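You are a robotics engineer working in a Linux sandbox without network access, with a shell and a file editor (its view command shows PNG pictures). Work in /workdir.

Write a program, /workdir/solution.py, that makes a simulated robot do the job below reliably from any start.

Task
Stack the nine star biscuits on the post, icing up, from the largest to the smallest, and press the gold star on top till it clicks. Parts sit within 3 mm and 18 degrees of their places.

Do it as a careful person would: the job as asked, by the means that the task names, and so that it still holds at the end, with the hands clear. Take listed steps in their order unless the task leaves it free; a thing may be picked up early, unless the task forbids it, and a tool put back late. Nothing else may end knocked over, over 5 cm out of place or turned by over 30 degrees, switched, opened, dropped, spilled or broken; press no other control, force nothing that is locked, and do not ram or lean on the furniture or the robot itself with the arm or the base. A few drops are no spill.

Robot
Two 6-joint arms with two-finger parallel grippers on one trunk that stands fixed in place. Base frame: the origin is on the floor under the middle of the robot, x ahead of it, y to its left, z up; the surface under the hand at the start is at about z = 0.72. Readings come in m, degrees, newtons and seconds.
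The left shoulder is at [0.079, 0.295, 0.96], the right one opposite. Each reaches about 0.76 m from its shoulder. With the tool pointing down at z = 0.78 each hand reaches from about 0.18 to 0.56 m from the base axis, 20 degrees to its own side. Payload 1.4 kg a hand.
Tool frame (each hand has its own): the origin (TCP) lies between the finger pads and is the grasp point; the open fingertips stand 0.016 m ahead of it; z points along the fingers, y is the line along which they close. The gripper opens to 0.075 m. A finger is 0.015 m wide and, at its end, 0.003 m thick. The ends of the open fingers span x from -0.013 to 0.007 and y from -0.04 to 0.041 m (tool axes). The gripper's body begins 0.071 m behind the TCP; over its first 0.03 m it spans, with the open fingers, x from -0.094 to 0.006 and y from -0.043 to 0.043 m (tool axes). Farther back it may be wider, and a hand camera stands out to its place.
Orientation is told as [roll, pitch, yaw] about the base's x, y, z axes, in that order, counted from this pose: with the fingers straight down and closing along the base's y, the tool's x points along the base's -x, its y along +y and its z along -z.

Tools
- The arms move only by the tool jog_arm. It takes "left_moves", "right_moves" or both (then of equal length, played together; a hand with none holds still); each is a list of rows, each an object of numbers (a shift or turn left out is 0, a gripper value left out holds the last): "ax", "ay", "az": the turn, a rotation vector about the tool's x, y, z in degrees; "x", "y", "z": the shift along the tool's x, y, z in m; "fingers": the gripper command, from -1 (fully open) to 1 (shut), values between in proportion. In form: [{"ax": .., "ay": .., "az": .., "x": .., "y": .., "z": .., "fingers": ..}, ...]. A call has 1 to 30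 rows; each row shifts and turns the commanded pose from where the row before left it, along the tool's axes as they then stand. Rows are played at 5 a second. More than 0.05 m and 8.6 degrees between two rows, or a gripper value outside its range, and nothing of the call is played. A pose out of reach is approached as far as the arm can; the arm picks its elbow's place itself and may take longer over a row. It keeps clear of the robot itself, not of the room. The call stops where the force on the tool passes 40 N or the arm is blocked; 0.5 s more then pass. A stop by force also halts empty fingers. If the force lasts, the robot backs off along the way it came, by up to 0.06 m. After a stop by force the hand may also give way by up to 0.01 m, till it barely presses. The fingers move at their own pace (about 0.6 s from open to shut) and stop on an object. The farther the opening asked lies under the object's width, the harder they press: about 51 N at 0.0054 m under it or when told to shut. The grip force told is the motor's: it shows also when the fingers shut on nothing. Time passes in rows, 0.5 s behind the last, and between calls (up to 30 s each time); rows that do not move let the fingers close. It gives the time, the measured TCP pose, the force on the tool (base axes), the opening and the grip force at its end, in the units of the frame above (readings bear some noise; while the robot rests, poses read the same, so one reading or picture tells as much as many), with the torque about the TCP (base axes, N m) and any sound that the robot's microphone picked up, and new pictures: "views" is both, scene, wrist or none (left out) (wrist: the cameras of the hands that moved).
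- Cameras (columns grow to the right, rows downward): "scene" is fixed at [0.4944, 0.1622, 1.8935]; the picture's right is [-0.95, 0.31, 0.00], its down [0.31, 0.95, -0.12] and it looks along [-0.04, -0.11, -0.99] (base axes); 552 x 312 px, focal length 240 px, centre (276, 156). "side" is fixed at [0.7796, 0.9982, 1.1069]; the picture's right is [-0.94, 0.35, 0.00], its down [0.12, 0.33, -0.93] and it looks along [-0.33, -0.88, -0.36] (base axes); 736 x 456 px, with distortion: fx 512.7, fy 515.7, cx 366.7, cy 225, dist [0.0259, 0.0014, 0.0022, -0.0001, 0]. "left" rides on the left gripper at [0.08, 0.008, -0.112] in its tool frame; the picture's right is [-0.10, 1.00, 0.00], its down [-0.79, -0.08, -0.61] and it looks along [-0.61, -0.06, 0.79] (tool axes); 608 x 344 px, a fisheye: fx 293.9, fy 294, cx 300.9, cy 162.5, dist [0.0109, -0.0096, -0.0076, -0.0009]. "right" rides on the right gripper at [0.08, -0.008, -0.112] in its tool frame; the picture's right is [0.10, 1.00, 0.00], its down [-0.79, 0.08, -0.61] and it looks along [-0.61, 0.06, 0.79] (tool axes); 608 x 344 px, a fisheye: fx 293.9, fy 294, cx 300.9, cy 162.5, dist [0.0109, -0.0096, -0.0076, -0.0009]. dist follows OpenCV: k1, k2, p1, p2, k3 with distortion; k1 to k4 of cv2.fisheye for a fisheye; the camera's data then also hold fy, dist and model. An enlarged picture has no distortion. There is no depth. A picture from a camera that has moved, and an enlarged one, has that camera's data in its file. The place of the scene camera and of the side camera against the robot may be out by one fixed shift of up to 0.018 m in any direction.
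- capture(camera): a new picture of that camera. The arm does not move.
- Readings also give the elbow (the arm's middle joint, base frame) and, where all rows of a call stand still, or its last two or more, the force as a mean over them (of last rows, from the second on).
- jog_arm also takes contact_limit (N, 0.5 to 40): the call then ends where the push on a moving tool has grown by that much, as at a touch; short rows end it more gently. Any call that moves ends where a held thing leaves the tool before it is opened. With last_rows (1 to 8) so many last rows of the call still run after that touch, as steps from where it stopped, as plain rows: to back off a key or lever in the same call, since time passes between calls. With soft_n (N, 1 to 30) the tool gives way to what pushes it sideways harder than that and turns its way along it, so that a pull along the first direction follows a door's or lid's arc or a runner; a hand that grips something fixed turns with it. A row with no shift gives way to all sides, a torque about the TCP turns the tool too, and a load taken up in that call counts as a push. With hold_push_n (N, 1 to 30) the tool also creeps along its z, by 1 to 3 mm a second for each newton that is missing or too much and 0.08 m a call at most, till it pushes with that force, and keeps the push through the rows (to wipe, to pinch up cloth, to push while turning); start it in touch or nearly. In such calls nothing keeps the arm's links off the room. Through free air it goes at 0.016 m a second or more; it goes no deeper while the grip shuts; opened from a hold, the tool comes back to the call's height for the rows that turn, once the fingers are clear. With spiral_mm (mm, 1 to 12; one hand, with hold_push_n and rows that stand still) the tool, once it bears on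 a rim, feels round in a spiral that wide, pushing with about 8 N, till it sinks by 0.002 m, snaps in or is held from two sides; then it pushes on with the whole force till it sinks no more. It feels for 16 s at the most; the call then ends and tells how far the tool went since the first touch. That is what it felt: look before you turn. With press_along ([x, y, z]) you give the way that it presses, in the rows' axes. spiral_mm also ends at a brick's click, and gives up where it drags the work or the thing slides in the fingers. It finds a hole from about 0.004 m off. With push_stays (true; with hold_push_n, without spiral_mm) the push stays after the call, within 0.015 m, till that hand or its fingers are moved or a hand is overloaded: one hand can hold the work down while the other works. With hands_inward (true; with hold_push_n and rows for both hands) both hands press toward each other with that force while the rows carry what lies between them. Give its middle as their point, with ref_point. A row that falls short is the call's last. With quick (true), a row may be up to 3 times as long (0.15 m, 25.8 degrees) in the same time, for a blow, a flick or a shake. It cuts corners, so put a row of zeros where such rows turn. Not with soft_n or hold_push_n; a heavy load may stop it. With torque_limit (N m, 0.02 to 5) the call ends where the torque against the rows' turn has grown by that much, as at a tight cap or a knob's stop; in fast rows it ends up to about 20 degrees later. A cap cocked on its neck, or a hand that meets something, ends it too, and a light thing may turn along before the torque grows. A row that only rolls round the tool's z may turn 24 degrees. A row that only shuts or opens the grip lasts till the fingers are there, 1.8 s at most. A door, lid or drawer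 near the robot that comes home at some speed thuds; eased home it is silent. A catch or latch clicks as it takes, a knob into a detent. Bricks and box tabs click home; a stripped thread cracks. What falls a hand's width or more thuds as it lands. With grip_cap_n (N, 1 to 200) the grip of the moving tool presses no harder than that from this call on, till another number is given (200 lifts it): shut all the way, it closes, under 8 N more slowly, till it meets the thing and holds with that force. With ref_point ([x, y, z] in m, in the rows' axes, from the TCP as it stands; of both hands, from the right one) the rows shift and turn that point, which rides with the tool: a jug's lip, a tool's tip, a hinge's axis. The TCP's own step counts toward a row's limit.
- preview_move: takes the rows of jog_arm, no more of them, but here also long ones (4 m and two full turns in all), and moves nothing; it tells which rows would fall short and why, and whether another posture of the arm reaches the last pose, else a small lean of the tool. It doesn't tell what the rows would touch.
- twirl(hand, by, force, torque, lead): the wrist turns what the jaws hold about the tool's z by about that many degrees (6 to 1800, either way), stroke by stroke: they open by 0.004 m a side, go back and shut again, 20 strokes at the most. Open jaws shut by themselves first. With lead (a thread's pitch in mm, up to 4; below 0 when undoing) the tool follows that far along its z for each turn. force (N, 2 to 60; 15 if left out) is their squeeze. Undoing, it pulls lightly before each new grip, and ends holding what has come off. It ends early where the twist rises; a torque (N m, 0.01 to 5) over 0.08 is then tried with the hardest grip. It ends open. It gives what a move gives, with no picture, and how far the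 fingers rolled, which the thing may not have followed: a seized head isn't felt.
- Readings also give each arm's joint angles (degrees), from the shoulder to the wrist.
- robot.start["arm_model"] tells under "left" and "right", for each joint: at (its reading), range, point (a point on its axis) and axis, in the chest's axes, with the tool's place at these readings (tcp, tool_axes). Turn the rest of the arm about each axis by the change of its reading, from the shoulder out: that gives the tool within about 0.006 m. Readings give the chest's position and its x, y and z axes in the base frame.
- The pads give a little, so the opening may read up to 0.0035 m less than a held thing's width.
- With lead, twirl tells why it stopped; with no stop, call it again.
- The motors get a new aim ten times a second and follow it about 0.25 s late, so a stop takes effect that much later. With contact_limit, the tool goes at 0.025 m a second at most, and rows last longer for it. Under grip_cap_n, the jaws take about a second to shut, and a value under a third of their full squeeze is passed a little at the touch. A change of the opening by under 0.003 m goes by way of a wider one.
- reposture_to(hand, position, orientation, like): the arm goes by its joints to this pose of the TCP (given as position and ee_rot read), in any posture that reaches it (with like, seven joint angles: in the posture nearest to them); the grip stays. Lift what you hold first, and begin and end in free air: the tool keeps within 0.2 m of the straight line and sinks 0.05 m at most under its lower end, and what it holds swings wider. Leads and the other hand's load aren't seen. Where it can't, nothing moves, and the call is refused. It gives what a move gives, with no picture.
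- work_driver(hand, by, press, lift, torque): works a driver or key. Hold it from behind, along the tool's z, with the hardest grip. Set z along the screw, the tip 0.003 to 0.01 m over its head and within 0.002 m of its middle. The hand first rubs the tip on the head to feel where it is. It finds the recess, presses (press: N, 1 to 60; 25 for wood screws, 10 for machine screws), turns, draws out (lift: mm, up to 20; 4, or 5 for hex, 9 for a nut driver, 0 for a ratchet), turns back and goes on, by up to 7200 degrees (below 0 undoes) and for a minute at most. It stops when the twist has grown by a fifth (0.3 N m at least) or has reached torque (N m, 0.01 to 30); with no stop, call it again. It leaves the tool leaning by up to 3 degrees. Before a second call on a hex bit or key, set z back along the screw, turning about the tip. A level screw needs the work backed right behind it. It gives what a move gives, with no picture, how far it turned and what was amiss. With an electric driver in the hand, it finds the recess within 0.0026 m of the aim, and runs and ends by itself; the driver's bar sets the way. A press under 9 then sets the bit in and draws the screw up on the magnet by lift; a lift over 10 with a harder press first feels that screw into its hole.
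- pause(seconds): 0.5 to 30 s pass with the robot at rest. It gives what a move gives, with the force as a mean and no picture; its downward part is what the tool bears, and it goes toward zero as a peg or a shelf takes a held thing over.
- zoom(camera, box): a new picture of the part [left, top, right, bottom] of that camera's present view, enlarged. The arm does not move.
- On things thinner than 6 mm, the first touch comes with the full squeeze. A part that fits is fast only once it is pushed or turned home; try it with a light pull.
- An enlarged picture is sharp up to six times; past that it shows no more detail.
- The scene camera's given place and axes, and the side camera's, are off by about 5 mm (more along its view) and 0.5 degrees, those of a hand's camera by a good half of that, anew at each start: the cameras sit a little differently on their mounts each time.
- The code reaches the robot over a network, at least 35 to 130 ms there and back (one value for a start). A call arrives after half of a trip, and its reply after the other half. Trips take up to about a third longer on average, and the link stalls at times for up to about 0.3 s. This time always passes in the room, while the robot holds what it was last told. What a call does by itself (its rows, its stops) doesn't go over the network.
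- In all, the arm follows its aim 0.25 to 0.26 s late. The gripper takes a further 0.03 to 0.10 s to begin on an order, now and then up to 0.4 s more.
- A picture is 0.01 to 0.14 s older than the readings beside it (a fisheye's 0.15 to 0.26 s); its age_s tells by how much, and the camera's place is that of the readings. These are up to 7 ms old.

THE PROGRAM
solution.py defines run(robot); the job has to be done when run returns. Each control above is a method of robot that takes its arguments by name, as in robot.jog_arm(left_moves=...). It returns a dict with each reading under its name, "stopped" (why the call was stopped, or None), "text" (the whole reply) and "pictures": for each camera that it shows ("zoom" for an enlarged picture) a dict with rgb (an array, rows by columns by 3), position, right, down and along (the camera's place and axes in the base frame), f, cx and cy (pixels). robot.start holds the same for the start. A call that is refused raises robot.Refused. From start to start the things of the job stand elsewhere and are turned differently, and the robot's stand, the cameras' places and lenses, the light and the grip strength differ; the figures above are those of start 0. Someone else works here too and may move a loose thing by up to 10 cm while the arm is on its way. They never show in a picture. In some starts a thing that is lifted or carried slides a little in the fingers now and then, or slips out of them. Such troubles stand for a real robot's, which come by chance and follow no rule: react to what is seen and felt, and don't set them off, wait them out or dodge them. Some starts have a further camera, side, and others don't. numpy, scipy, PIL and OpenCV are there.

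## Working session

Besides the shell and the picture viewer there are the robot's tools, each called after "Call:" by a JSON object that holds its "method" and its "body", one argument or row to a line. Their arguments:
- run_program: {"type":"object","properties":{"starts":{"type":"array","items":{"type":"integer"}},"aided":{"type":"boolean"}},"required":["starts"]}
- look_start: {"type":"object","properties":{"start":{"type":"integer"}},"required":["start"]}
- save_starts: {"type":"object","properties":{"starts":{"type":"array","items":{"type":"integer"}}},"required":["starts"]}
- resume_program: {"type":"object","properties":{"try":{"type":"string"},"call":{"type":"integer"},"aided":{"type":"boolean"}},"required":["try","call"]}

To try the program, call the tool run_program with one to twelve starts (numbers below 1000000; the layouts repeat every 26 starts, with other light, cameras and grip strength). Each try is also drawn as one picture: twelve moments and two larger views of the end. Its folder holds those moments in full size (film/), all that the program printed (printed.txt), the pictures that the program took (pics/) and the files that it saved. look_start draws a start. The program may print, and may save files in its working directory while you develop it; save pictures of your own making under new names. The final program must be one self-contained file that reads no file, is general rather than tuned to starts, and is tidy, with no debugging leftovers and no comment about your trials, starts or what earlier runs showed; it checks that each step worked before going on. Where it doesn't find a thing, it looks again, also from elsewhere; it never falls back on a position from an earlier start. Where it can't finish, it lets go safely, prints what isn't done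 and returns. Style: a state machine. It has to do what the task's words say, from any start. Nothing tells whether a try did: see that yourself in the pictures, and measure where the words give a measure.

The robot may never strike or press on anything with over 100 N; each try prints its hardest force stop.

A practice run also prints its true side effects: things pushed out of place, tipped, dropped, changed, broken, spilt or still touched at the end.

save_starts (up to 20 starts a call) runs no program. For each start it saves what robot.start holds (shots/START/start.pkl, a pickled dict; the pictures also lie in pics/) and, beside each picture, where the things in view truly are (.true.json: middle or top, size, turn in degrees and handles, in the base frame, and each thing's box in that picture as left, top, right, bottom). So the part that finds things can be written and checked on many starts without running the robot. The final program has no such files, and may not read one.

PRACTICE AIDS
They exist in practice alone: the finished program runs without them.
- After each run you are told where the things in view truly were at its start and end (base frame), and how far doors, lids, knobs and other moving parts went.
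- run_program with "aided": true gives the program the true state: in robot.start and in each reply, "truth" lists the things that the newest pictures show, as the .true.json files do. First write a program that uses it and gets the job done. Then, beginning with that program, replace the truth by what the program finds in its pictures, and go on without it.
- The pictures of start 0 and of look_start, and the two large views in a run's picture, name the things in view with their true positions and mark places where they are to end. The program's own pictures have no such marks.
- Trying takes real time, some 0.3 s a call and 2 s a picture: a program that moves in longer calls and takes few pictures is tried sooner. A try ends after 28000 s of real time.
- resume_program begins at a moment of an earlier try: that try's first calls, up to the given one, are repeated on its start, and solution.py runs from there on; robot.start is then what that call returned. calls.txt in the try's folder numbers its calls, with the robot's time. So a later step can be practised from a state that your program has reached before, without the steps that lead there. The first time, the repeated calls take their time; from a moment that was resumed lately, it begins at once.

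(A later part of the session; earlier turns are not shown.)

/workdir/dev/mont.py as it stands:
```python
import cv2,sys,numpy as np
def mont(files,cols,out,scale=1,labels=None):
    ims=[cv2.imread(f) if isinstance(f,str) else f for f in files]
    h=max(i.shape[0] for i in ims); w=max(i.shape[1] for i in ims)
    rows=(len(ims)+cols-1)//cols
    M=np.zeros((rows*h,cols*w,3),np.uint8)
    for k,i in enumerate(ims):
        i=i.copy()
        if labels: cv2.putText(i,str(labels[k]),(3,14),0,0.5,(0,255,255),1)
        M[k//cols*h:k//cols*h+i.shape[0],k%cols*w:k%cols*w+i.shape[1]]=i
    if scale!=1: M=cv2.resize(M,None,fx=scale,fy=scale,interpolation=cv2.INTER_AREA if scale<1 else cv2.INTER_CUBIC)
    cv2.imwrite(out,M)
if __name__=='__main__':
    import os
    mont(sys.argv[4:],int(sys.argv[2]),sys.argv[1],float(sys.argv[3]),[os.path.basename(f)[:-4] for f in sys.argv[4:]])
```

```bash
cd /workdir; cat src/e_see.py src/f_table.py
```

```text
# ---------------------------------------------------------------- finding the parts

COARSE, FINE = (24, 16, 10, 6, 4, 3), (10, 6, 4, 3)
LOOSE = (0.02, 0.02, 0.02, 6, 6, 10)
SIXTHS = range(-30, 30, 6)
RISES = (0.0, 0.012, -0.012, 0.024, 0.034, -0.024)
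WORK_AREA = np.array([(0.15, -0.67), (0.88, 0.67)])


def icing_part(view, rank, place=Pose()):
    return flat_outline([(place(start), place(end)) for start, end in icing_edges(rank)]), view.colours.green, 0.3


def best_of(fits):
    return max(fits, key=lambda result: result.shares[0] * min(result.points[0], 150))


def find_biscuit(view, rank, guess, reach, hidden):
    """The pose of the biscuit of a rank, icing up, within a reach of a guess; None if it isn't there."""
    parts = [icing_part(view, rank)]
    found = fit(view, parts, guess, LOOSE, COARSE, hidden)
    for rise in RISES:
        if not found.holds(0.88, 150):
            start = scan(view, view.colours.green, icing_star(rank), guess.shifted(UP * rise), reach, SIXTHS, hidden)
            found = best_of([found, fit(view, parts, start, LOOSE, COARSE, hidden)])
    near = length(found.pose.p - guess.p) < 1.5 * reach + 0.015
    return found.pose if near and found.holds(0.7, 100) else None


def find_held_biscuit(view, rank, guess, hidden):
    """The pose of a biscuit that hangs on the fingertips, where it may have swung; its icing shows nearly edge-on."""
    parts, found = [icing_part(view, rank)], Fit(guess)
    for swing in (0, -10, 10, -20, 20):
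        if not found.holds(0.62, 110):
            start = Pose(guess.p, spin(swing * view.pose.rot[:, 0]) @ guess.rot)
            found = best_of([found, fit(view, parts, start, (0.0005, 0.0005, 0.0005, 8, 8, 8), COARSE, hidden)])
    return found.pose if found.holds(0.48, 100) else None


def rank_of(view, rank, pose, hidden):
    """A rank, or its neighbour if that suits a biscuit clearly better: all holes are of one size and turned by turns."""
    def share(other):
        start = Pose(view.pose.p + (pose.p - view.pose.p) * tip_radius(other) / tip_radius(rank), pose.rot)
        return fit(view, [icing_part(view, other)], start, LOOSE, FINE, hidden).shares[0] + 0.08 * (other == rank)
    return max(range(max(rank - 1, 0), min(rank + 2, COUNT)), key=share)


def fit_stand(view, count, guess, reach, hidden):
    """Fits the top of so many biscuits, whose hole gives the yaw, and the post unless they cover it."""
    top = Pose(UP * stack_top(count)) if count == 0 else seat(count - 1)
    post = (silhouette(post_shape(top.p[2]), 200), view.colours.baked, 2.0)
    if count == 0:
        main, polygon, turns = (silhouette(BASE_SHAPE), view.colours.red, 0.3), ring(BASE_RADIUS, 0.0, 48), [0]
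    else:
        main, polygon, turns = icing_part(view, count - 1, top), icing_star(count - 1), SIXTHS

    def fit_from(start):
        sway = (*LOOSE[:5], 10 if count else 0.01)
        rough = fit(view, [main], start, sway, COARSE, hidden)
        return fit(view, [main] + [post] * (count < COUNT), rough.pose, sway, (16, *FINE), hidden, start)

    found = fit_from(guess)
    for rise in RISES:
        if not found.holds(0.8, 150):
            start = scan(view, main[1], polygon, (guess @ top).shifted(UP * rise), reach, turns, hidden)
            found = best_of([found, fit_from(start @ top.inverse())])
    return found if found.holds(0.6, 100) and (count == COUNT or found.shares[1] > 0.25) else None


def find_stand(view, count, guess, reach, hidden):
    found = fit_stand(view, count, guess, reach, hidden)
    return found and found.pose


def find_pin(view, count, stand, hidden):
    """Corrects a good guess of the stand from the top of the post, which tells little of its distance."""
    top = Pose(UP * POST_TOP)
    pieces = [top.inverse()(piece) for piece in post_shape(max(stack_top(count) + 0.003, 0.09))]
    parts = [(silhouette(pieces, 300), view.colours.baked, 2.0)]
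    guess = stand @ top
    shifts = [(aside, 0.0) for aside in (0.0, -0.006, 0.006, -0.012, 0.012)] + [(0.0, 0.004), (0.0, -0.004)]
    starts = [guess.shifted(view.pose.rot[:, :2] @ shift) for shift in shifts]
    fits = [fit(view, parts, start, (0.001, 0.001, 0.001, 0.5, 0.5, 10), COARSE, hidden) for start in starts]
    found = max(fits, key=lambda result: result.points[0] * result.shares[0])
    return found.pose @ top.inverse() if found.holds(0.55, 50) else None


def post_aside(view, count, stand, hidden):
    """How far the post's shaft shows to the side of where it is expected, as a shift; None if it doesn't show."""
    parts = [(silhouette(post_shape(max(stack_top(count) + 0.003, 0.07)), 300), view.colours.baked, 2.0)]
    side = np.cross(UP, heading(azimuth_of(stand.p - view.pose.p)))
    fits = [fit(view, parts, stand.shifted(aside * side), (0.001, 0.001, 0.001, 0.05, 0.05, 10), COARSE, hidden)
            for aside in (0.0, -0.004, 0.004)]
    found = max(fits, key=lambda result: result.points[0])
    return side * (side @ (found.pose(UP * POST_TOP) - stand(UP * POST_TOP))) if found.holds(0.4, 20) else None


def post_yaw(view, stand, hidden):
    """The bare post's yaw, from its six-sided foot on the base."""
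    foot = [np.vstack([ring(POST_RADIUS, BASE_TOP + z, 6) for z in (0.0, POST_SHOULDER - BASE_TOP)])]
    parts = [(silhouette(foot, 1500), view.colours.baked, 0.3)]
    fits = [fit(view, parts, stand @ Pose.flat((0, 0, 0), turn), (0.001, 0.001, 0.001, 0.2, 0.2, 15), COARSE, hidden)
            for turn in range(0, 60, 15)]
    found = max(fits, key=lambda result: result.points[0])
    return found.pose.yaw if found.holds(0.5, 40) else None


def find_star(view, guess, reach, hidden, turns=(0,), turn_sway=20):
    """The gold star's pose within a reach of a guess, turned by about one of the given angles."""
    gold = view.colours.gold
    guesses = [Pose(guess.p, spin(UP * turn) @ guess.rot) for turn in turns]
    starts = guesses + [sweep(view, gold, STAR_SHAPE, guess, reach) for guess in guesses if reach]
    found = best_of(fit(view, [(silhouette(STAR_SHAPE), gold, 0.4)], start, (0.02, 0.02, 0.02, 3, 3, turn_sway), COARSE, hidden)
                    for start in starts)
    return found.pose if found.holds(0.45, 60) else None


class Patch:
    """A patch of a picture taken as lying level at a height: its pose as a six-pointed star, its area,
    how golden it is and the rank, as a fraction, of the biscuit whose icing is this large."""

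    def __init__(self, view, pixels, z):
        points = view.on_level(pixels, z)
        depths = (points - view.pose.p) @ view.pose.rot[:, 2]
        areas = depths ** 3 / (view.f ** 2 * abs(view.pose.p[2] - z))
        middle, self.area = np.average(points, axis=0, weights=areas), areas.sum()
        self.glow = float(np.percentile(view.colours.gold[tuple(pixels.astype(int).T[::-1])], 80))
        around = (points - middle)[:, :2] @ [1, 1j]
        sixfold = np.sum(areas * around ** 6 / (np.abs(around) ** 3 + 1e-12))
        self.pose = Pose.flat(middle, np.degrees(np.angle(sixfold)) / 6)
        self.rank = (0.05735 - np.sqrt((self.area + 0.0004) / 1.61)) / 0.004155


def work_area_in(view):
    columns, rows = np.meshgrid(*(np.arange(size) + 0.5 for size in view.size))
    places = view.on_level(np.c_[columns.ravel(), rows.ravel()], TABLE + THICK)[:, :2]
    return np.all((places > WORK_AREA[0]) & (places < WORK_AREA[1]), axis=1).reshape(rows.shape)


def base_in(view, near=None):
    """Where the stand's red base shows, if it does: bare, or else between the biscuits' points near a known place."""
    red = ndimage.binary_opening(work_area_in(view) & (view.colours.red > 0) & (view.colours.red_ratio > 0.5))
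    patches = [view.on_level(pixels, TABLE + BASE_TOP)[:, :2] for pixels in blobs(red, 12)]
    if near is not None:
        patches = [points for points in patches if length(points.mean(axis=0) - near.p[:2]) < 0.17]
    largest = max(patches, key=len, default=None)
    if largest is None:
        return None
    together = np.vstack([points for points in patches if length(points.mean(axis=0) - largest.mean(axis=0)) < 0.11])
    middle, radius = cv2.minEnclosingCircle(together.astype(np.float32))
    return Pose((*middle, TABLE)) if 0.6 < radius / BASE_RADIUS < 1.4 else None


def spots_in(view):
    """The patches of a small picture that may be biscuits or the gold star, the strongest in colour first."""
    spots = [(-view.colours.tinted[tuple(pixels.astype(int).T[::-1])].max(), index, Patch(view, pixels, TABLE + THICK))
             for index, pixels in enumerate(blobs(work_area_in(view) & (view.colours.tinted > 0), 5))]
    return [patch for *_, patch in sorted(spots) if patch.area < 0.03]


def parts_in(view):
    """What lies wholly in a sharp picture: biscuits' icing, and gold or baked things without icing."""
    inside = work_area_in(view)
    green, red, gold = (inside & (field > 0) for field in (view.colours.green, view.colours.red, view.colours.gold))
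    icings = [Patch(view, pixels, TABLE + THICK + 0.002) for pixels in blobs(green, 60) if view.contains(pixels, 2).all()]
    bare = [Patch(view, pixels, TABLE + THICK + 0.006) for pixels in blobs(ndimage.binary_closing(gold | green | red), 40)
            if view.contains(pixels, 2).all() and (green | red)[tuple(pixels.astype(int).T[::-1])].mean() < 0.1]
    return [patch for patch in icings if -1.5 < patch.rank < COUNT + 1], bare


# ---------------------------------------------------------------- what lies on the table

def hand_spheres():
    """The hand behind its fingertips as balls (x, y, z, radius) in the tool's frame."""
    fingers = [(0, 0, 0.0, 0.008), (-0.006, 0, -0.016, 0.013), (-0.014, 0, -0.035, 0.021), (-0.04, 0, -0.04, 0.018)]
    body = [(x, y, z, 0.022) for x in (-0.016, -0.044, -0.072) for y in (-0.026, 0, 0.026) for z in (-0.072, -0.1, -0.13)]
    camera = [(0.08, y, -0.114, 0.012) for y in (-0.008, 0.008)] + [(x, 0, -0.116, 0.012) for x in (0.02, 0.04, 0.06)]
    return np.array(fingers + body + camera)


HAND, FINGER_BALLS = hand_spheres(), 4
TRUNK_FRONT, TRUNK_SIDE, TRUNK_TOP = 0.175, 0.45, 0.885


class Table:
    """What is known of the things on the table, in the terms of the arms' readings."""

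    def __init__(self):
        self.stand, self.count = None, 0
        self.biscuits, self.bare = [], []
        self.fresh = False      # no part has been gone for since the lists were made
        self.shunned = []       # ways that did not work for the part that is due

    def survey(self, robot, parts=True):
        """Finds the stand and lists the parts anew: the overhead camera's whole picture shows where to enlarge it."""
        wide = View(robot.capture(camera="scene")["pictures"]["scene"])

        def enlarged(pose):
            box = wide.box(wide.project(pose.p)[0], wide.size / 10)
            return View(robot.zoom(camera="scene", box=box)["pictures"]["zoom"], wide.pose)

        self.take_stand(enlarged(self.stand) if self.count else wide)
        if parts:
            self.biscuits, self.bare, self.fresh = [], [], True
            for spot in spots_in(wide)[:16]:
                known = any(apart(spot.pose, patch.pose) < 0.025 for patch in self.biscuits + self.bare)
                if not known and not self.on_stand(spot):
                    self.take_parts(enlarged(spot.pose))

    def take_stand(self, view):
        base = base_in(view, self.stand if self.count else None)
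        if base and (self.stand is None or apart(base, self.stand) > 0.03):
            self.stand = Pose(base.p, (self.stand or base).rot)

    def take_parts(self, view):
        """Adds the loose parts in a picture; of two patches at one place the larger, which is less hidden, counts."""
        for listed, patches in zip((self.biscuits, self.bare), parts_in(view)):
            patches, listed[:] = sorted(listed + patches, key=lambda patch: -patch.area), []
            for patch in patches:
                if not self.on_stand(patch) and all(apart(patch.pose, other.pose) > 0.03 for other in listed):
                    listed.append(patch)

    def take_missing(self, view):
        """Adds what is missing from a slanting picture, in which sizes are too rough to tell ranks."""
        if self.stand is None:
            self.take_stand(view)
        known = [patch.pose for patch in self.biscuits] + [self.stand] * bool(self.count)
        icings, bare = ([patch for patch in patches if all(apart(patch.pose, pose) > 0.06 for pose in known)]
                        for patches in parts_in(view))
        if self.count == COUNT:
            self.bare += bare
        elif icings and self.next_part() is None:
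            self.biscuits.append(min(icings, key=lambda patch: abs(patch.rank - self.count)))
            self.biscuits[-1].rank = self.count

    def on_stand(self, patch):
        return self.stand is not None and apart(patch.pose, self.stand) < (BASE_RADIUS + 0.004 if self.count else 0.03)

    def next_part(self):
        """The largest biscuit, if all are in sight or its size is the one that is due; at last the gold star."""
        if self.count == COUNT:
            return self.star()
        nearest = min(self.biscuits, key=lambda patch: abs(patch.rank - self.count), default=None)
        if len(self.biscuits) == COUNT - self.count:
            return min(self.biscuits, key=lambda patch: patch.rank)
        return nearest if nearest and abs(nearest.rank - self.count) < 0.55 else None

    def star(self):
        likely = [patch for patch in self.bare if 0.00015 < patch.area < 0.0013 and patch.glow > 0.35]
        return max(likely, key=lambda patch: patch.glow, default=None)

    def clearance(self, arm, pose, joints, floor, but):
        """The least gap between an arm and the trunk, the sheets' rims or the things on the table, but for one of them."""
        things = [(self.stand.p, BASE_RADIUS, BASE_TOP), (self.stand.p, POST_RADIUS, POST_TOP)]
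        things += [(self.stand.p, tip_radius(rank), stack_top(rank + 1)) for rank in range(self.count)]
        things += [(patch.pose.p, tip_radius(patch.rank), THICK + 0.004) for patch in self.biscuits if patch is not but]
        things += [(patch.pose.p, 0.025, STAR_HEIGHT + 0.004) for patch in [self.star()] if patch and patch is not but]
        links = arm.chain.forward(joints)[1][2:]
        along = np.vstack([np.linspace(start, end, 6) for start, end in zip(links, links[1:])])
        middles, radii = np.vstack([pose(HAND[:, :3]), along]), np.r_[HAND[:, 3], np.full(len(along), 0.04)]
        gaps = [np.maximum(np.hypot(*(middles - place)[:, :2].T) - radius, middles[:, 2] - floor - top) - radii
                for place, radius, top in things]
        gaps.append(np.max([middles[:, 0] - TRUNK_FRONT, np.abs(middles[:, 1]) - TRUNK_SIDE, middles[:, 2] - TRUNK_TOP], axis=0) - radii)
        return min(np.min(gaps), (middles[:, 2] - floor - RIM - radii)[FINGER_BALLS:].min())

    def cost(self, arm, poses, floor, but=None):
        """How ill an arm goes through some poses, with the table at a height; infinite if it can't."""
        total, joints = 0.0, None
        for pose in poses:
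            joints = arm.solve(pose, joints)
            gap = -1 if joints is None else self.clearance(arm, pose, joints, floor, but)
            if gap < 0.003:
                return np.inf
            total += arm.chain.strain(joints) + 3 * max(0.0, 1 - gap / 0.02) ** 2
        azimuth = azimuth_of(poses[0].rot[:, 2])
        return total / len(poses) + sum(way.arm is arm and abs(wrap(way.azimuth - azimuth)) < 15 for way in self.shunned)
```

```bash
cd /workdir; cat dev/wrap.py dev/x_stuck.py dev/x1.py dev/build.sh; ls runs | tail -30; cat /tmp/q3.py
```

```text
# ---- development only
_log=open('log.txt','w',buffering=1);_print=print
def print(*a,**k):
    _print(*a,**k,file=_log)
    if not (str(a[0]).startswith(('  ','>')) or str(a[0])[0].isdigit()) or str(a[0]).startswith('   !!'): _print(f'{_T[0]:.0f}s',*a)
import pickle,functools,time as _time
np.set_printoptions(precision=1,suppress=True,linewidth=220)
LOG=[];_fit=fit;_fits=[];_T=[0.0]
def fit(*a,**k):
    r=_fit(*a,**k);_fits.append((a[1],r));return r
def _wrapfind(name):
    f=globals()[name]
    def g(view,*a,**k):
        _fits.clear();r0=r=f(view,*a,**k)
        if isinstance(r,Fit): r=r.pose
        parts,best=max(_fits,key=lambda x:x[1].shares[0]*x[1].points[0]*len(x[0])) if _fits else ([],Fit(Pose()))
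        n=len(LOG);im=view.rgb[...,::-1].copy()
        for o,*_ in parts:
            for u in view.project(best.pose(o(view,best.pose)[0])): cv2.circle(im,(int(u[0]),int(u[1])),0,(255,0,255),-1)
        cv2.putText(im,f'{n} {name} {np.round(best.shares,2).tolist()} {"ok" if r is not None else "NONE"}',(3,im.shape[0]-8),0,0.6,(0,255,255),2)
        cv2.imwrite(f'ov_{n:03d}.jpg',im)
        enc=lambda x:('P',x.p,x.rot) if isinstance(x,Pose) else x
        LOG.append(dict(name=name,png=cv2.imencode('.png',view.rgb)[1],pose=enc(view.pose),f=view.f,centre=view.centre,a=[enc(x) for x in a],k=k,r=enc(r)))
        pickle.dump(LOG[-1],open(f'look_{n:03d}.pkl','wb'))
        guess=[x for x in a if isinstance(x,Pose)][0]
        off=Pose(UP*POST_TOP) if name in('fit_stand','find_pin') else Pose()
        d=f'{((r@off).p-(guess@off).p)*1000} {turn_of(r.rot@guess.rot.T)}' if isinstance(r,Pose) else r*1000 if isinstance(r,np.ndarray) else r
        print(f'   [{n}] {name.split("_")[1]} {np.round(best.shares,2).tolist()} {int(best.points[0])} {d}')
        return r0
    globals()[name]=g
for _n in ('find_biscuit','find_held_biscuit','fit_stand','find_pin','post_yaw','post_aside','find_star'): _wrapfind(_n)
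_note=Arm.note
def _n2(self,reply):
    _note(self,reply);_T[0]=reply.get('t',0);self.reply=reply
    if reply.get('heard') or reply.get('stopped'): print('   !!',reply.get('heard'),reply.get('stopped'))
Arm.note=_n2
_settle=Arm.reach
def _s2(self,goal,speed,within,tries,point=FINGERTIP):
    n=len(MOVES);r=_settle(self,goal,speed,within,tries,point)
    if within<0.002: print('   settle',len(MOVES)-n-1,f'{r*1000:.1f}',(goal(point)-self.pose(point))*1000,f'{self.pose.angle_to(goal):.1f}')
    return r
Arm.reach=_s2
_cal=Arm.calibrate
def _c2(self):
    m=self.mount.p;r=_cal(self);print('   calibrate',self.side,r,(self.mount.p-m)*1000);return r
Arm.calibrate=_c2
def _wrapstate(name):
    f=getattr(Job,name)
    @functools.wraps(f)
    def g(self):
        if name not in('choose',): print(f'{_T[0]:.0f}s {name} k={self.table.count} {self.arm.side} az={self.way.azimuth:.0f} lean={self.way.lean} r{self.way.roll:.0f} s{self.way.short*1000:.0f} open={self.arm.opening*1000:.1f} calls={CALLS[0]}')
        r=f(self)
        if name=='survey': print('   stand',self.table.stand and self.table.stand.p*1000,'ranks',[float(round(p.rank,2)) for p in self.table.biscuits],'bare',[(round(p.area*1e6),round(p.glow,2),p.pose.p[:2].round(2).tolist()) for p in self.table.bare if p.area<0.007 and p.glow>0.2])
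        return r
    setattr(Job,name,g)
for _n in [n for n in 'verify leave prepare scout crown admire relocate survey search inspect choose approach pull pick carry thread check free choose_star approach_star pick_star carry_star set_star press finish recover give_up put_back'.split() if hasattr(Job,n)]: _wrapstate(_n)
CALLS=[0]
class Counted:
    def __init__(s,r): s._r=r;s.start=r.start;s.Refused=r.Refused
    def __getattr__(s,n):
        f=getattr(s._r,n)
        def g(**k):
            CALLS[0]+=1;return f(**k)
        return g
MOVES=[];_fo=Arm.follow
def _fo2(self,aims,rest=1):
    r=_fo(self,aims,rest);MOVES.append((self.side,_T[0],self.aim.p,self.aim.rot,self.reading.p,self.reading.rot,self.joints,self.reply[self.side+'_wrist_force'],rest,len(aims)));return r
Arm.follow=_fo2
def _trace(J,g):
    a=J.arm;print('     at',spin(-UP*J.way.azimuth)@(a.pose.p-g.p)*1000,'lag',spin(-UP*J.way.azimuth)@(a.aim.p-a.reading.p)*1000,'F',a.force,a.joints[1:4])
Job.trace=_trace
def run(robot):
    try: Job(Counted(robot)).run();print('end',_T[0],CALLS[0])
    finally: pickle.dump((MOVES,{k:v for k,v in robot.start.items() if k!='pictures'}),open('moves.pkl','wb'))


def tell(J,label):
    T=J.robot.capture(camera=J.arm.side)['truth']
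    near=lambda s:min([t for t in T if s in t['name']],key=lambda t:length(np.array(t['centre'])-J.part.pose.p),default=None)
    f=lambda t:t and (t['centre'],t['yaw'],t['tilt'],t['foot_top_z'])
    a=J.arm
    print(f'> {label} open {a.opening*1000:.1f} F',np.array(a.reply[a.side+'_wrist_force']),'M',a.reply[a.side+'_moment'],'lag',(a.aim.p-a.reading.p)*1000,f'{a.aim.angle_to(a.reading):.1f}',f(near('iced')),f(near('sheet')))
def about(pose,point,turn): return Pose(point,spin(turn))@pose.shifted(-point)
def goto_biscuit(robot,rank=5):
    J=Job(Counted(robot));J.prepare();J.survey();J.inspect()
    J.table.biscuits=[p for p in J.table.biscuits if p.rank>rank-0.5];J.table.count=rank
    s=J.choose()
    while s!=J.pick: s=s()
    return J
def grip(J,spread=HOLE_SPREAD):
    arm, way = J.arm, J.way
    arm.set_opening(0.0)
    arm.reach(before(in_hole(J.part.pose, way), way, 0.0, 0.016), 0.1, 0.003, 1)
    J.see_biscuit(0.02)
    g = in_hole(J.part.pose, way)
    arm.reach(g, 0.03, 0.0009, 5)
    arm.set_opening(spread)
    return g
def resumed(robot,run):
    st={'arm_model':{'left': {'at': [25.08, 5.35, 0.0, 93.98, 80.61, 90.17, 24.91], 'range': [[-148.0, 173.0], [-88.0, 118.0], [0.0, 0.0], [2.0, 175.0], [-88.0, 88.0], [2.0, 178.0], [-118.0, 118.0]], 'point': [[0.06, 0.3, -0.0409], [0.0781, 0.2915, 0.0], [0.0781, 0.2915, 0.0], [0.1004, 0.2811, 0.2629], [0.3281, 0.1745, 0.2824], [0.364, 0.1577, 0.2084], [0.3283, 0.1745, 0.1731]], 'axis': [[0.0, 0.0, -1.0], [0.4239, 0.9057, 0.0], [0.0, 0.0, 0.0], [0.4239, 0.9057, 0.0], [0.4239, 0.9057, 0.0], [0.9057, -0.4239, 0.0012], [-0.0024, -0.0022, 1.0]], 'slides': [False, False, False, False, False, False, False], 'tcp': [0.2846, 0.1749, 0.042], 'tool_axes': [[-1.0, 0.0029, -0.0023], [0.0029, 1.0, 0.0022], [0.0024, 0.0022, -1.0]]},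 'right': {'at': [-27.97, 24.94, 0.0, 82.6, 72.01, 90.67, -27.87], 'range': [[-148.0, 173.0], [-88.0, 118.0], [0.0, 0.0], [2.0, 175.0], [-88.0, 88.0], [2.0, 178.0], [-118.0, 118.0]], 'point': [[0.06, -0.3, -0.0409], [0.0777, -0.3094, 0.0], [0.0777, -0.3094, 0.0], [0.176, -0.3616, 0.2394], [0.3983, -0.4796, 0.2227], [0.4337, -0.4984, 0.149], [0.3988, -0.4804, 0.1134]], 'axis': [[0.0, 0.0, 1.0], [0.469, 0.8832, 0.0], [0.0, 0.0, 0.0], [0.469, 0.8832, 0.0], [0.469, 0.8832, 0.0], [-0.8832, 0.469, -0.0078], [0.0014, -0.014, -0.9999]], 'slides': [False, False, False, False, False, False, False], 'tcp': [0.355, -0.4822, -0.0176], 'tool_axes': [[-1.0, 0.0018, -0.0015], [0.0018, 0.9999, -0.014], [0.0014, -0.014, -0.9999]]}}};pics={}
    for c in ('left','right'):
        r=robot.capture(camera=c);pics[c]=r['pictures'][c]
    st.update({k:v for k,v in robot.pause(seconds=0.5).items() if k!='pictures'});st['pictures']=pics
    class R:
        start=st;Refused=robot.Refused
        def __getattr__(s,n): return getattr(robot,n)
    return R()
def run(robot):
    robot=resumed(robot,'035_start60')
    J=goto_biscuit(robot);a=J.arm
    g=grip(J,0.0115)
    for ang in (15,-15,0):
        a.slide(about(g,J.part.pose.p,UP*ang).shifted(UP*0.004),0.03,3);tell(J,f'twist {ang}')
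    a.reach(g.shifted(UP*0.002),0.02,0.001,3);a.set_opening(0.002);a.slide(g.shifted(UP*0.03));J.see_biscuit(0.03)
    a.set_opening(0.0)
    way=Way(a,35,20)
    for az,r in ((201,0.027),(261,0.027),(141,0.027)):
        a.travel(before(hand_pose(J.part.pose.p,way.azimuth,way.lean),way,0.0,0.04));J.see_biscuit(0.03)
        g=hand_pose(J.part.pose.p+r*heading(az),way.azimuth,way.lean)
        a.reach(g.shifted(UP*0.006),0.04,0.001,4)
        for i in range(12):
            if a.slide(Pose(np.r_[g.p[:2],a.pose.p[2]-0.006],g.rot),0.03) or a.reply['left_wrist_force'][2]>15: break
        tell(J,f'press {az} {i}')
        a.note(robot.pause(seconds=10))
        a.relax();a.slide(a.pose.shifted(UP*0.03));tell(J,'up')
#!/bin/bash
# build.sh [extra files]: joins the sources (and any dev extras) into solution.py
cd /workdir; cat src/[a-z]_*.py "$@" > solution.py; python3 -c "import ast;ast.parse(open('/workdir/solution.py').read())"
027_start69
027_start70
028_start60
029_start60
030_start60
031_start60
032_start46
032_start47
032_start48
032_start49
032_start50
032_start51
033_start60
034_start60
035_start60
036_start60
037_start60
038_start60
039_start28
039_start72
039_start73
039_start78
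039_start79
039_start80
039_start81
039_start82
039_start83
039_start84
039_start85
039_start86
import glob,re,sys,numpy as np
for d in sorted(sum([glob.glob(f'/workdir/runs/{p}_*') for p in sys.argv[1:]],[])):
    st='';out=[];big=[];tr=[]
    for l in open(d+'/log.txt'):
        m=re.match(r'\d+s (\w+) k=(\d)',l)
        if m: st,k=m[1],int(m[2])
        if re.match(r'\w+: ',l): tr.append(l.strip()[:50])
        m=re.search(r'\[(\d+)\] (\w+) \[([\d., ]+)\] (\d+) \[(.*)\] \[(.*)\]',l)
        if m:
            p=np.linalg.norm([float(x) for x in m[5].split()]);a=np.linalg.norm([float(x) for x in m[6].split()])
            if m[2]=='star' and st in('carry','crown') and (p>2.5 or a>4): out.append(f'{st[:2]}{p:.0f}/{a:.0f}')
            if m[2]=='held' and (p>2 or a>12): big.append(f'k{k}{st[:2]}{p:.0f}/{a:.0f}')
            if m[2] in('biscuit','stand','star') and p>22: big.append(f'k{k} {m[2]} moved {p:.0f}')
    print(d[-11:],out,big,tr[:4])
```

```bash
cd /workdir; grep -n "k=6" -A8 runs/039_start81/log.txt | head -80; grep -n "crash" -B6 -A3 runs/039_start81/calls.txt | head -60
```

```text
121:254s approach k=6 left az=-12 lean=42 r0 s0 open=2.1 calls=175
122-   [62] biscuit [1.0] 360 [-9.5 -2.5 -0.2] [0.9 0.1 3.5]
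123:258s pick k=6 left az=-8 lean=42 r0 s0 open=2.1 calls=177
124-   [63] biscuit [0.99] 354 [-0.4 -1.6  0.4] [-0.  -0.3 -0.1]
125-   settle 1 1.0 [-0.1  0.1  1. ] 0.4
126-   !! crash None
127-pick: the fingertips missed the hole of biscuit 7
128:265s recover k=6 left az=-8 lean=42 r0 s0 open=2.1 calls=184
129:268s survey k=6 left az=-8 lean=42 r0 s0 open=2.1 calls=186
130-   stand [473.5 -17.8 719.5] ranks [7.08, 7.91, 8.35, 9.39, 9.51, 9.52] bare [(533, 0.9, [0.69, -0.49]), (345, 0.43, [0.49, 0.34])]
131:273s inspect k=6 left az=-8 lean=42 r0 s0 open=2.1 calls=193
132-   [64] stand [0.79, 0.75] 284 [-1.9 -1.9 -3.3] [ 0.3  0.7 -1.7]
133:279s search k=6 right az=59 lean=30 r0 s0 open=2.1 calls=195
134:294s inspect k=6 left az=0 lean=0 r0 s0 open=0.0 calls=202
135-   [65] stand [0.79, 0.74] 285 [-0.4  0.  -0. ] [0. 0. 0.]
136:312s approach k=6 left az=-95 lean=48 r0 s0 open=0.0 calls=206
137-   [66] biscuit [0.14] 50 None
138-approach: biscuit 7 is not where it was seen
139:318s recover k=6 left az=-95 lean=48 r0 s0 open=0.0 calls=208
140:322s survey k=6 left az=-95 lean=48 r0 s0 open=0.0 calls=210
141-   stand [472.1 -20.  716.2] ranks [7.08, 7.92, 8.34, 9.39, 9.51, 9.52] bare [(534, 0.9, [0.69, -0.49]), (342, 0.41, [0.49, 0.34])]
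142:328s inspect k=6 left az=-95 lean=48 r0 s0 open=0.0 calls=217
143-   [67] stand [0.83, 0.75] 299 [ 1.  -2.2  0.6] [-0.4  0.2 -0.4]
144:334s search k=6 right az=9 lean=30 r0 s0 open=2.1 calls=219
145:349s inspect k=6 left az=0 lean=0 r0 s0 open=0.0 calls=226
146-   [68] stand [0.84, 0.73] 301 [ 0.   1.3 -0.8] [ 0.1 -0.1  0.1]
147:366s approach k=6 left az=-93 lean=48 r0 s0 open=0.0 calls=230
148-   [69] biscuit [0.17] 60 None
149-approach: biscuit 7 is not where it was seen
150:373s recover k=6 left az=-93 lean=48 r0 s0 open=0.0 calls=232
151:376s survey k=6 left az=-93 lean=48 r0 s0 open=0.0 calls=234
152-   stand [473.1 -20.7 716.1] ranks [7.08, 7.91, 8.34, 9.39, 9.51, 9.52] bare [(534, 0.9, [0.69, -0.49]), (344, 0.42, [0.49, 0.34])]
153:382s inspect k=6 left az=-93 lean=48 r0 s0 open=0.0 calls=241
154-   [70] stand [0.78, 0.74] 282 [-1.2  0.2 -0.3] [ 0.1 -0.   0.2]
155:389s search k=6 right az=59 lean=30 r0 s0 open=2.1 calls=243
156:404s inspect k=6 left az=0 lean=0 r0 s0 open=0.0 calls=250
157-   [71] stand [0.79, 0.73] 283 [0.4 0.6 0.4] [ 0.1 -0.   0.1]
158:421s approach k=6 left az=-94 lean=48 r0 s0 open=0.0 calls=254
159-   [72] biscuit [0.15] 54 None
160-approach: biscuit 7 is not where it was seen
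161:428s recover k=6 left az=-94 lean=48 r0 s0 open=0.0 calls=256
162:431s survey k=6 left az=-94 lean=48 r0 s0 open=0.0 calls=258
163-   stand [472.3 -20.1 716. ] ranks [7.08, 7.91, 8.34, 9.39, 9.51, 9.52] bare [(531, 0.88, [0.69, -0.49]), (343, 0.41, [0.49, 0.34])]
164:437s inspect k=6 left az=-94 lean=48 r0 s0 open=0.0 calls=265
165-   [73] stand [0.83, 0.74] 299 [ 0.8 -2.2  1. ] [-0.3  0.1 -0.5]
166:444s search k=6 right az=9 lean=30 r0 s0 open=2.1 calls=267
167:458s inspect k=6 left az=0 lean=0 r0 s0 open=0.0 calls=274
168-   [74] stand [0.84, 0.72] 301 [ 0.1  0.6 -0.8] [ 0.1 -0.   0.2]
169:475s approach k=6 left az=-74 lean=48 r0 s0 open=0.0 calls=278
170-   [75] biscuit [0.18] 66 None
171-approach: biscuit 7 is not where it was seen
172:482s give_up k=6 left az=-74 lean=48 r0 s0 open=0.0 calls=280
173-Not done: 6 of 9 biscuits are stacked, and the gold star was not seen clicked on the post.
174:485s leave k=6 left az=-74 lean=48 r0 s0 open=0.0 calls=282
175-end 491.2 283
```

```bash
cd /workdir; grep -n "k=3" -A7 runs/039_start28/log.txt | head -230
```

```text
62:142s scout k=3 right az=-16 lean=46 r0 s90 open=2.0 calls=91
63-   [29] biscuit [0.97] 349 [-7.5  4.4  5.1] [-4.4  1.1  2. ]
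64:148s pull k=3 right az=-16 lean=46 r0 s90 open=2.0 calls=93
65-   [30] biscuit [0.99] 355 [-3.4 -0.2  2.2] [ 0.1  0.6 -0.2]
66-   [31] biscuit [0.99] 355 [ 2.6 -4.7  0.1] [ 0.   0.  -0.3]
67-   settle 1 1.1 [ 0.  -0.2  1.1] 0.4
68-   [32] biscuit [0.99] 355 [3.3 2.8 1.3] [-0.   0.  16.4]
69:171s pull k=3 right az=-30 lean=50 r72 s3 open=0.0 calls=105
70-   [33] biscuit [0.98] 354 [5.6 0.2 0.3] [-0.2 -1.   0.4]
71-   [34] biscuit [0.96] 346 [ 3.4 -6.1 -1.3] [-0.1  0.4 -0.4]
72-   settle 3 1.1 [1.  0.1 0.4] 0.9
73-   [35] biscuit [0.97] 349 [-0.7  6.5  2.5] [-0.1 -0.  -0.8]
74:202s approach k=3 right az=-12 lean=52 r0 s0 open=0.0 calls=122
75-   [36] biscuit [0.96] 347 [ 4.1  2.6 -2.4] [ 0.3 -0.1  0.5]
76:206s scout k=3 right az=-14 lean=36 r0 s90 open=0.0 calls=124
77-   [37] biscuit [0.98] 351 [ 3.5  3.5 -6. ] [0.6 0.1 0.4]
78:210s pull k=3 right az=-14 lean=36 r0 s90 open=0.0 calls=126
79-   [38] biscuit [0.98] 352 [-5.1 -7.1  5.3] [-0.7 -0.1 -0.7]
80-   [39] biscuit [0.98] 352 [ 6.7 -2.7 -0.7] [0.  0.2 0.1]
81-   settle 1 0.8 [-0.6  0.4 -0.2] 1.4
82-   [40] biscuit [0.97] 350 [2.5 6.5 2.2] [ 0.  -0.2 -0.4]
83:235s approach k=3 right az=-3 lean=52 r0 s0 open=0.0 calls=141
84-   [41] biscuit [0.97] 349 [ 2.4 -0.3 -1.1] [ 0.1 -0.5  0.3]
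85:240s pick k=3 right az=-2 lean=52 r0 s0 open=0.0 calls=143
86-   [42] biscuit [0.94] 339 [10.7 -0.2  9.9] [-0.2 -1.3  0.2]
87-   settle 5 4.5 [-1.7  0.4 -4.1] 1.9
88-pick: the fingertips missed the hole of biscuit 4
89:255s recover k=3 right az=-2 lean=52 r0 s0 open=2.0 calls=154
90:258s survey k=3 right az=-2 lean=52 r0 s0 open=2.0 calls=156
91-   stand [516.8 -78.2 724.9] ranks [3.01, 4.04, 5.07, 5.84, 6.79, 7.83] bare [(1073, 1.04, [0.53, -0.47])]
92:264s inspect k=3 right az=-2 lean=52 r0 s0 open=2.0 calls=166
93-   [43] stand [0.83, 0.84] 299 [-3.8 30.   2.3] [6.  2.7 3.4]
94:271s scout k=3 right az=-13 lean=36 r0 s90 open=2.0 calls=168
95-   [44] biscuit [0.98] 351 [-0.2  4.5  9.8] [-5.1 -1.1  2.4]
96:277s pull k=3 right az=-13 lean=36 r0 s90 open=2.0 calls=170
97-   [45] biscuit [0.98] 354 [-4.5 -0.7  4.6] [-0.1  0.4 -0.6]
98-   [46] biscuit [0.98] 351 [ 4.7 -6.   0.2] [-0.1  0.  -0.3]
99-   settle 3 1.1 [ 1.   0.1 -0.5] 0.3
100-   [47] biscuit [0.98] 353 [5.  2.6 2.2] [-0.3 -0.   0. ]
101:303s approach k=3 right az=-3 lean=52 r0 s0 open=0.0 calls=186
102-   [48] biscuit [0.97] 348 [ 3.7 -0.3 -1. ] [-0.1 -0.8  0.3]
103:308s pick k=3 right az=-2 lean=52 r0 s0 open=0.0 calls=188
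104-   [49] biscuit [0.97] 349 [3.5 0.8 0.5] [-0.1  0.   0. ]
105-   settle 3 1.2 [-0.5 -0.  -1.1] 0.4
106-pick: the fingertips missed the hole of biscuit 4
107:321s recover k=3 right az=-2 lean=52 r0 s0 open=2.0 calls=198
108:324s survey k=3 right az=-2 lean=52 r0 s0 open=2.0 calls=200
109-   stand [516.  -54.2 727.7] ranks [3.04, 4.04, 5.07, 5.84, 6.79, 7.83, 9.37, 9.71] bare [(1075, 1.05, [0.53, -0.46])]
110:330s inspect k=3 right az=-2 lean=52 r0 s0 open=2.0 calls=210
111-   [50] stand [0.84, 0.8] 304 [1.9 4.4 5.3] [5.4 0.3 0.3]
112:338s scout k=3 right az=-48 lean=46 r0 s90 open=2.0 calls=212
113-   [51] biscuit [0.97] 348 [-3.   5.9  9.9] [-3.7  0.9  1.5]
114:345s pull k=3 right az=-48 lean=46 r0 s90 open=2.0 calls=214
115-   [52] biscuit [0.98] 354 [-4.5 -4.9  5.3] [-1.2 -0.3 -0.1]
116-   [53] biscuit [0.98] 353 [ 2.5 -2.   0.1] [-0.1  0.   0. ]
117-   settle 1 1.0 [0.5 0.1 0.8] 0.3
118-   [54] biscuit [0.98] 354 [1.4 0.6 2.7] [-0.3 -0.  -2.2]
119:365s approach k=3 right az=-4 lean=48 r0 s0 open=0.0 calls=226
120-   [55] biscuit [0.98] 351 [ 4.2 -2.  -2.3] [-0.  -0.7  0.3]
121:370s pick k=3 right az=-4 lean=48 r0 s0 open=0.0 calls=228
122-   [56] biscuit [0.95] 326 [7.4 0.2 0. ] [ 0.  -0.1  0.3]
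123-   settle 3 1.0 [ 0.5  0.1 -0.9] 1.1
124-pick: the fingertips missed the hole of biscuit 4
125:383s recover k=3 right az=-4 lean=48 r0 s0 open=2.0 calls=238
126:387s survey k=3 right az=-4 lean=48 r0 s0 open=2.0 calls=240
127-   stand [518.2 -55.5 727.8] ranks [3.01, 4.04, 5.06, 5.84, 6.78, 7.83, 9.37, 9.7] bare [(1073, 1.04, [0.52, -0.46])]
128:393s inspect k=3 right az=-4 lean=48 r0 s0 open=2.0 calls=250
129-   [57] stand [0.83, 0.84] 300 [-3.5  8.3 -1.2] [ 5.8  1.5 -0.4]
130:400s scout k=3 right az=-49 lean=46 r0 s90 open=2.0 calls=252
131-   [58] biscuit [0.97] 350 [-1.6  4.5 11.6] [-4.3 -0.3  1.6]
132:406s approach k=3 right az=-20 lean=52 r0 s0 open=2.0 calls=254
133-   [59] biscuit [0.96] 344 [-3.7 -5.   6.9] [-1.4 -0.7 -0.1]
134:410s pick k=3 right az=-30 lean=52 r0 s0 open=2.0 calls=256
135-   [60] biscuit [0.96] 345 [2.1 1.8 0.3] [ 0.2  0.4 -0.1]
136-   settle 0 0.6 [ 0.4 -0.3  0.3] 0.4
137-pick: the fingertips missed the hole of biscuit 4
138:419s recover k=3 right az=-30 lean=52 r0 s0 open=2.0 calls=263
139:423s survey k=3 right az=-30 lean=52 r0 s0 open=2.0 calls=265
140-   stand [516.3 -53.6 727.4] ranks [2.97, 4.04, 5.07, 5.84, 6.77, 7.83, 9.37, 9.7] bare [(1074, 1.05, [0.52, -0.46])]
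141:428s inspect k=3 right az=-30 lean=52 r0 s0 open=2.0 calls=275
142-   [61] stand [0.82, 0.78] 294 [1.8 4.8 3.6] [ 5.2 -0.1  0.3]
143:436s scout k=3 right az=-49 lean=46 r0 s90 open=2.0 calls=277
144-   [62] biscuit [0.97] 350 [-2.4  5.8 10.7] [-4.1  0.4  1.6]
145:441s approach k=3 right az=-8 lean=52 r0 s0 open=2.0 calls=279
146-   [63] biscuit [0.96] 345 [-3.5 -5.3  6.4] [-1.5 -1.   0.2]
147:445s give_up k=3 right az=-8 lean=52 r0 s0 open=2.0 calls=281
148-Not done: 3 of 9 biscuits are stacked, and the gold star was not seen clicked on the post.
149:449s leave k=3 right az=-8 lean=52 r0 s0 open=2.0 calls=283
150-end 454.5 284
```

```bash
cd /workdir; r=runs/039_start28; python3 dev/mont.py dev/m.png 3 0.8 $r/ov_029.jpg $r/ov_032.jpg $r/ov_035.jpg $r/ov_042.jpg $r/ov_049.jpg $r/ov_056.jpg $r/ov_060.jpg $r/ov_054.jpg $r/ov_058.jpg; sed -n 186,200p $r/calls.txt | cut -c1-420
```

```text
186 303.3 s zoom
187 307.9 s jog_arm
188 308.0 s zoom
189 309.4 s jog_arm
190 311.2 s jog_arm
191 312.5 s jog_arm
192 312.6 s zoom
193 314.8 s jog_arm
194 316.0 s jog_arm
195 317.2 s jog_arm
196 318.4 s jog_arm
197 319.6 s jog_arm
198 320.9 s jog_arm
199 322.5 s jog_arm
200 324.3 s jog_arm
```

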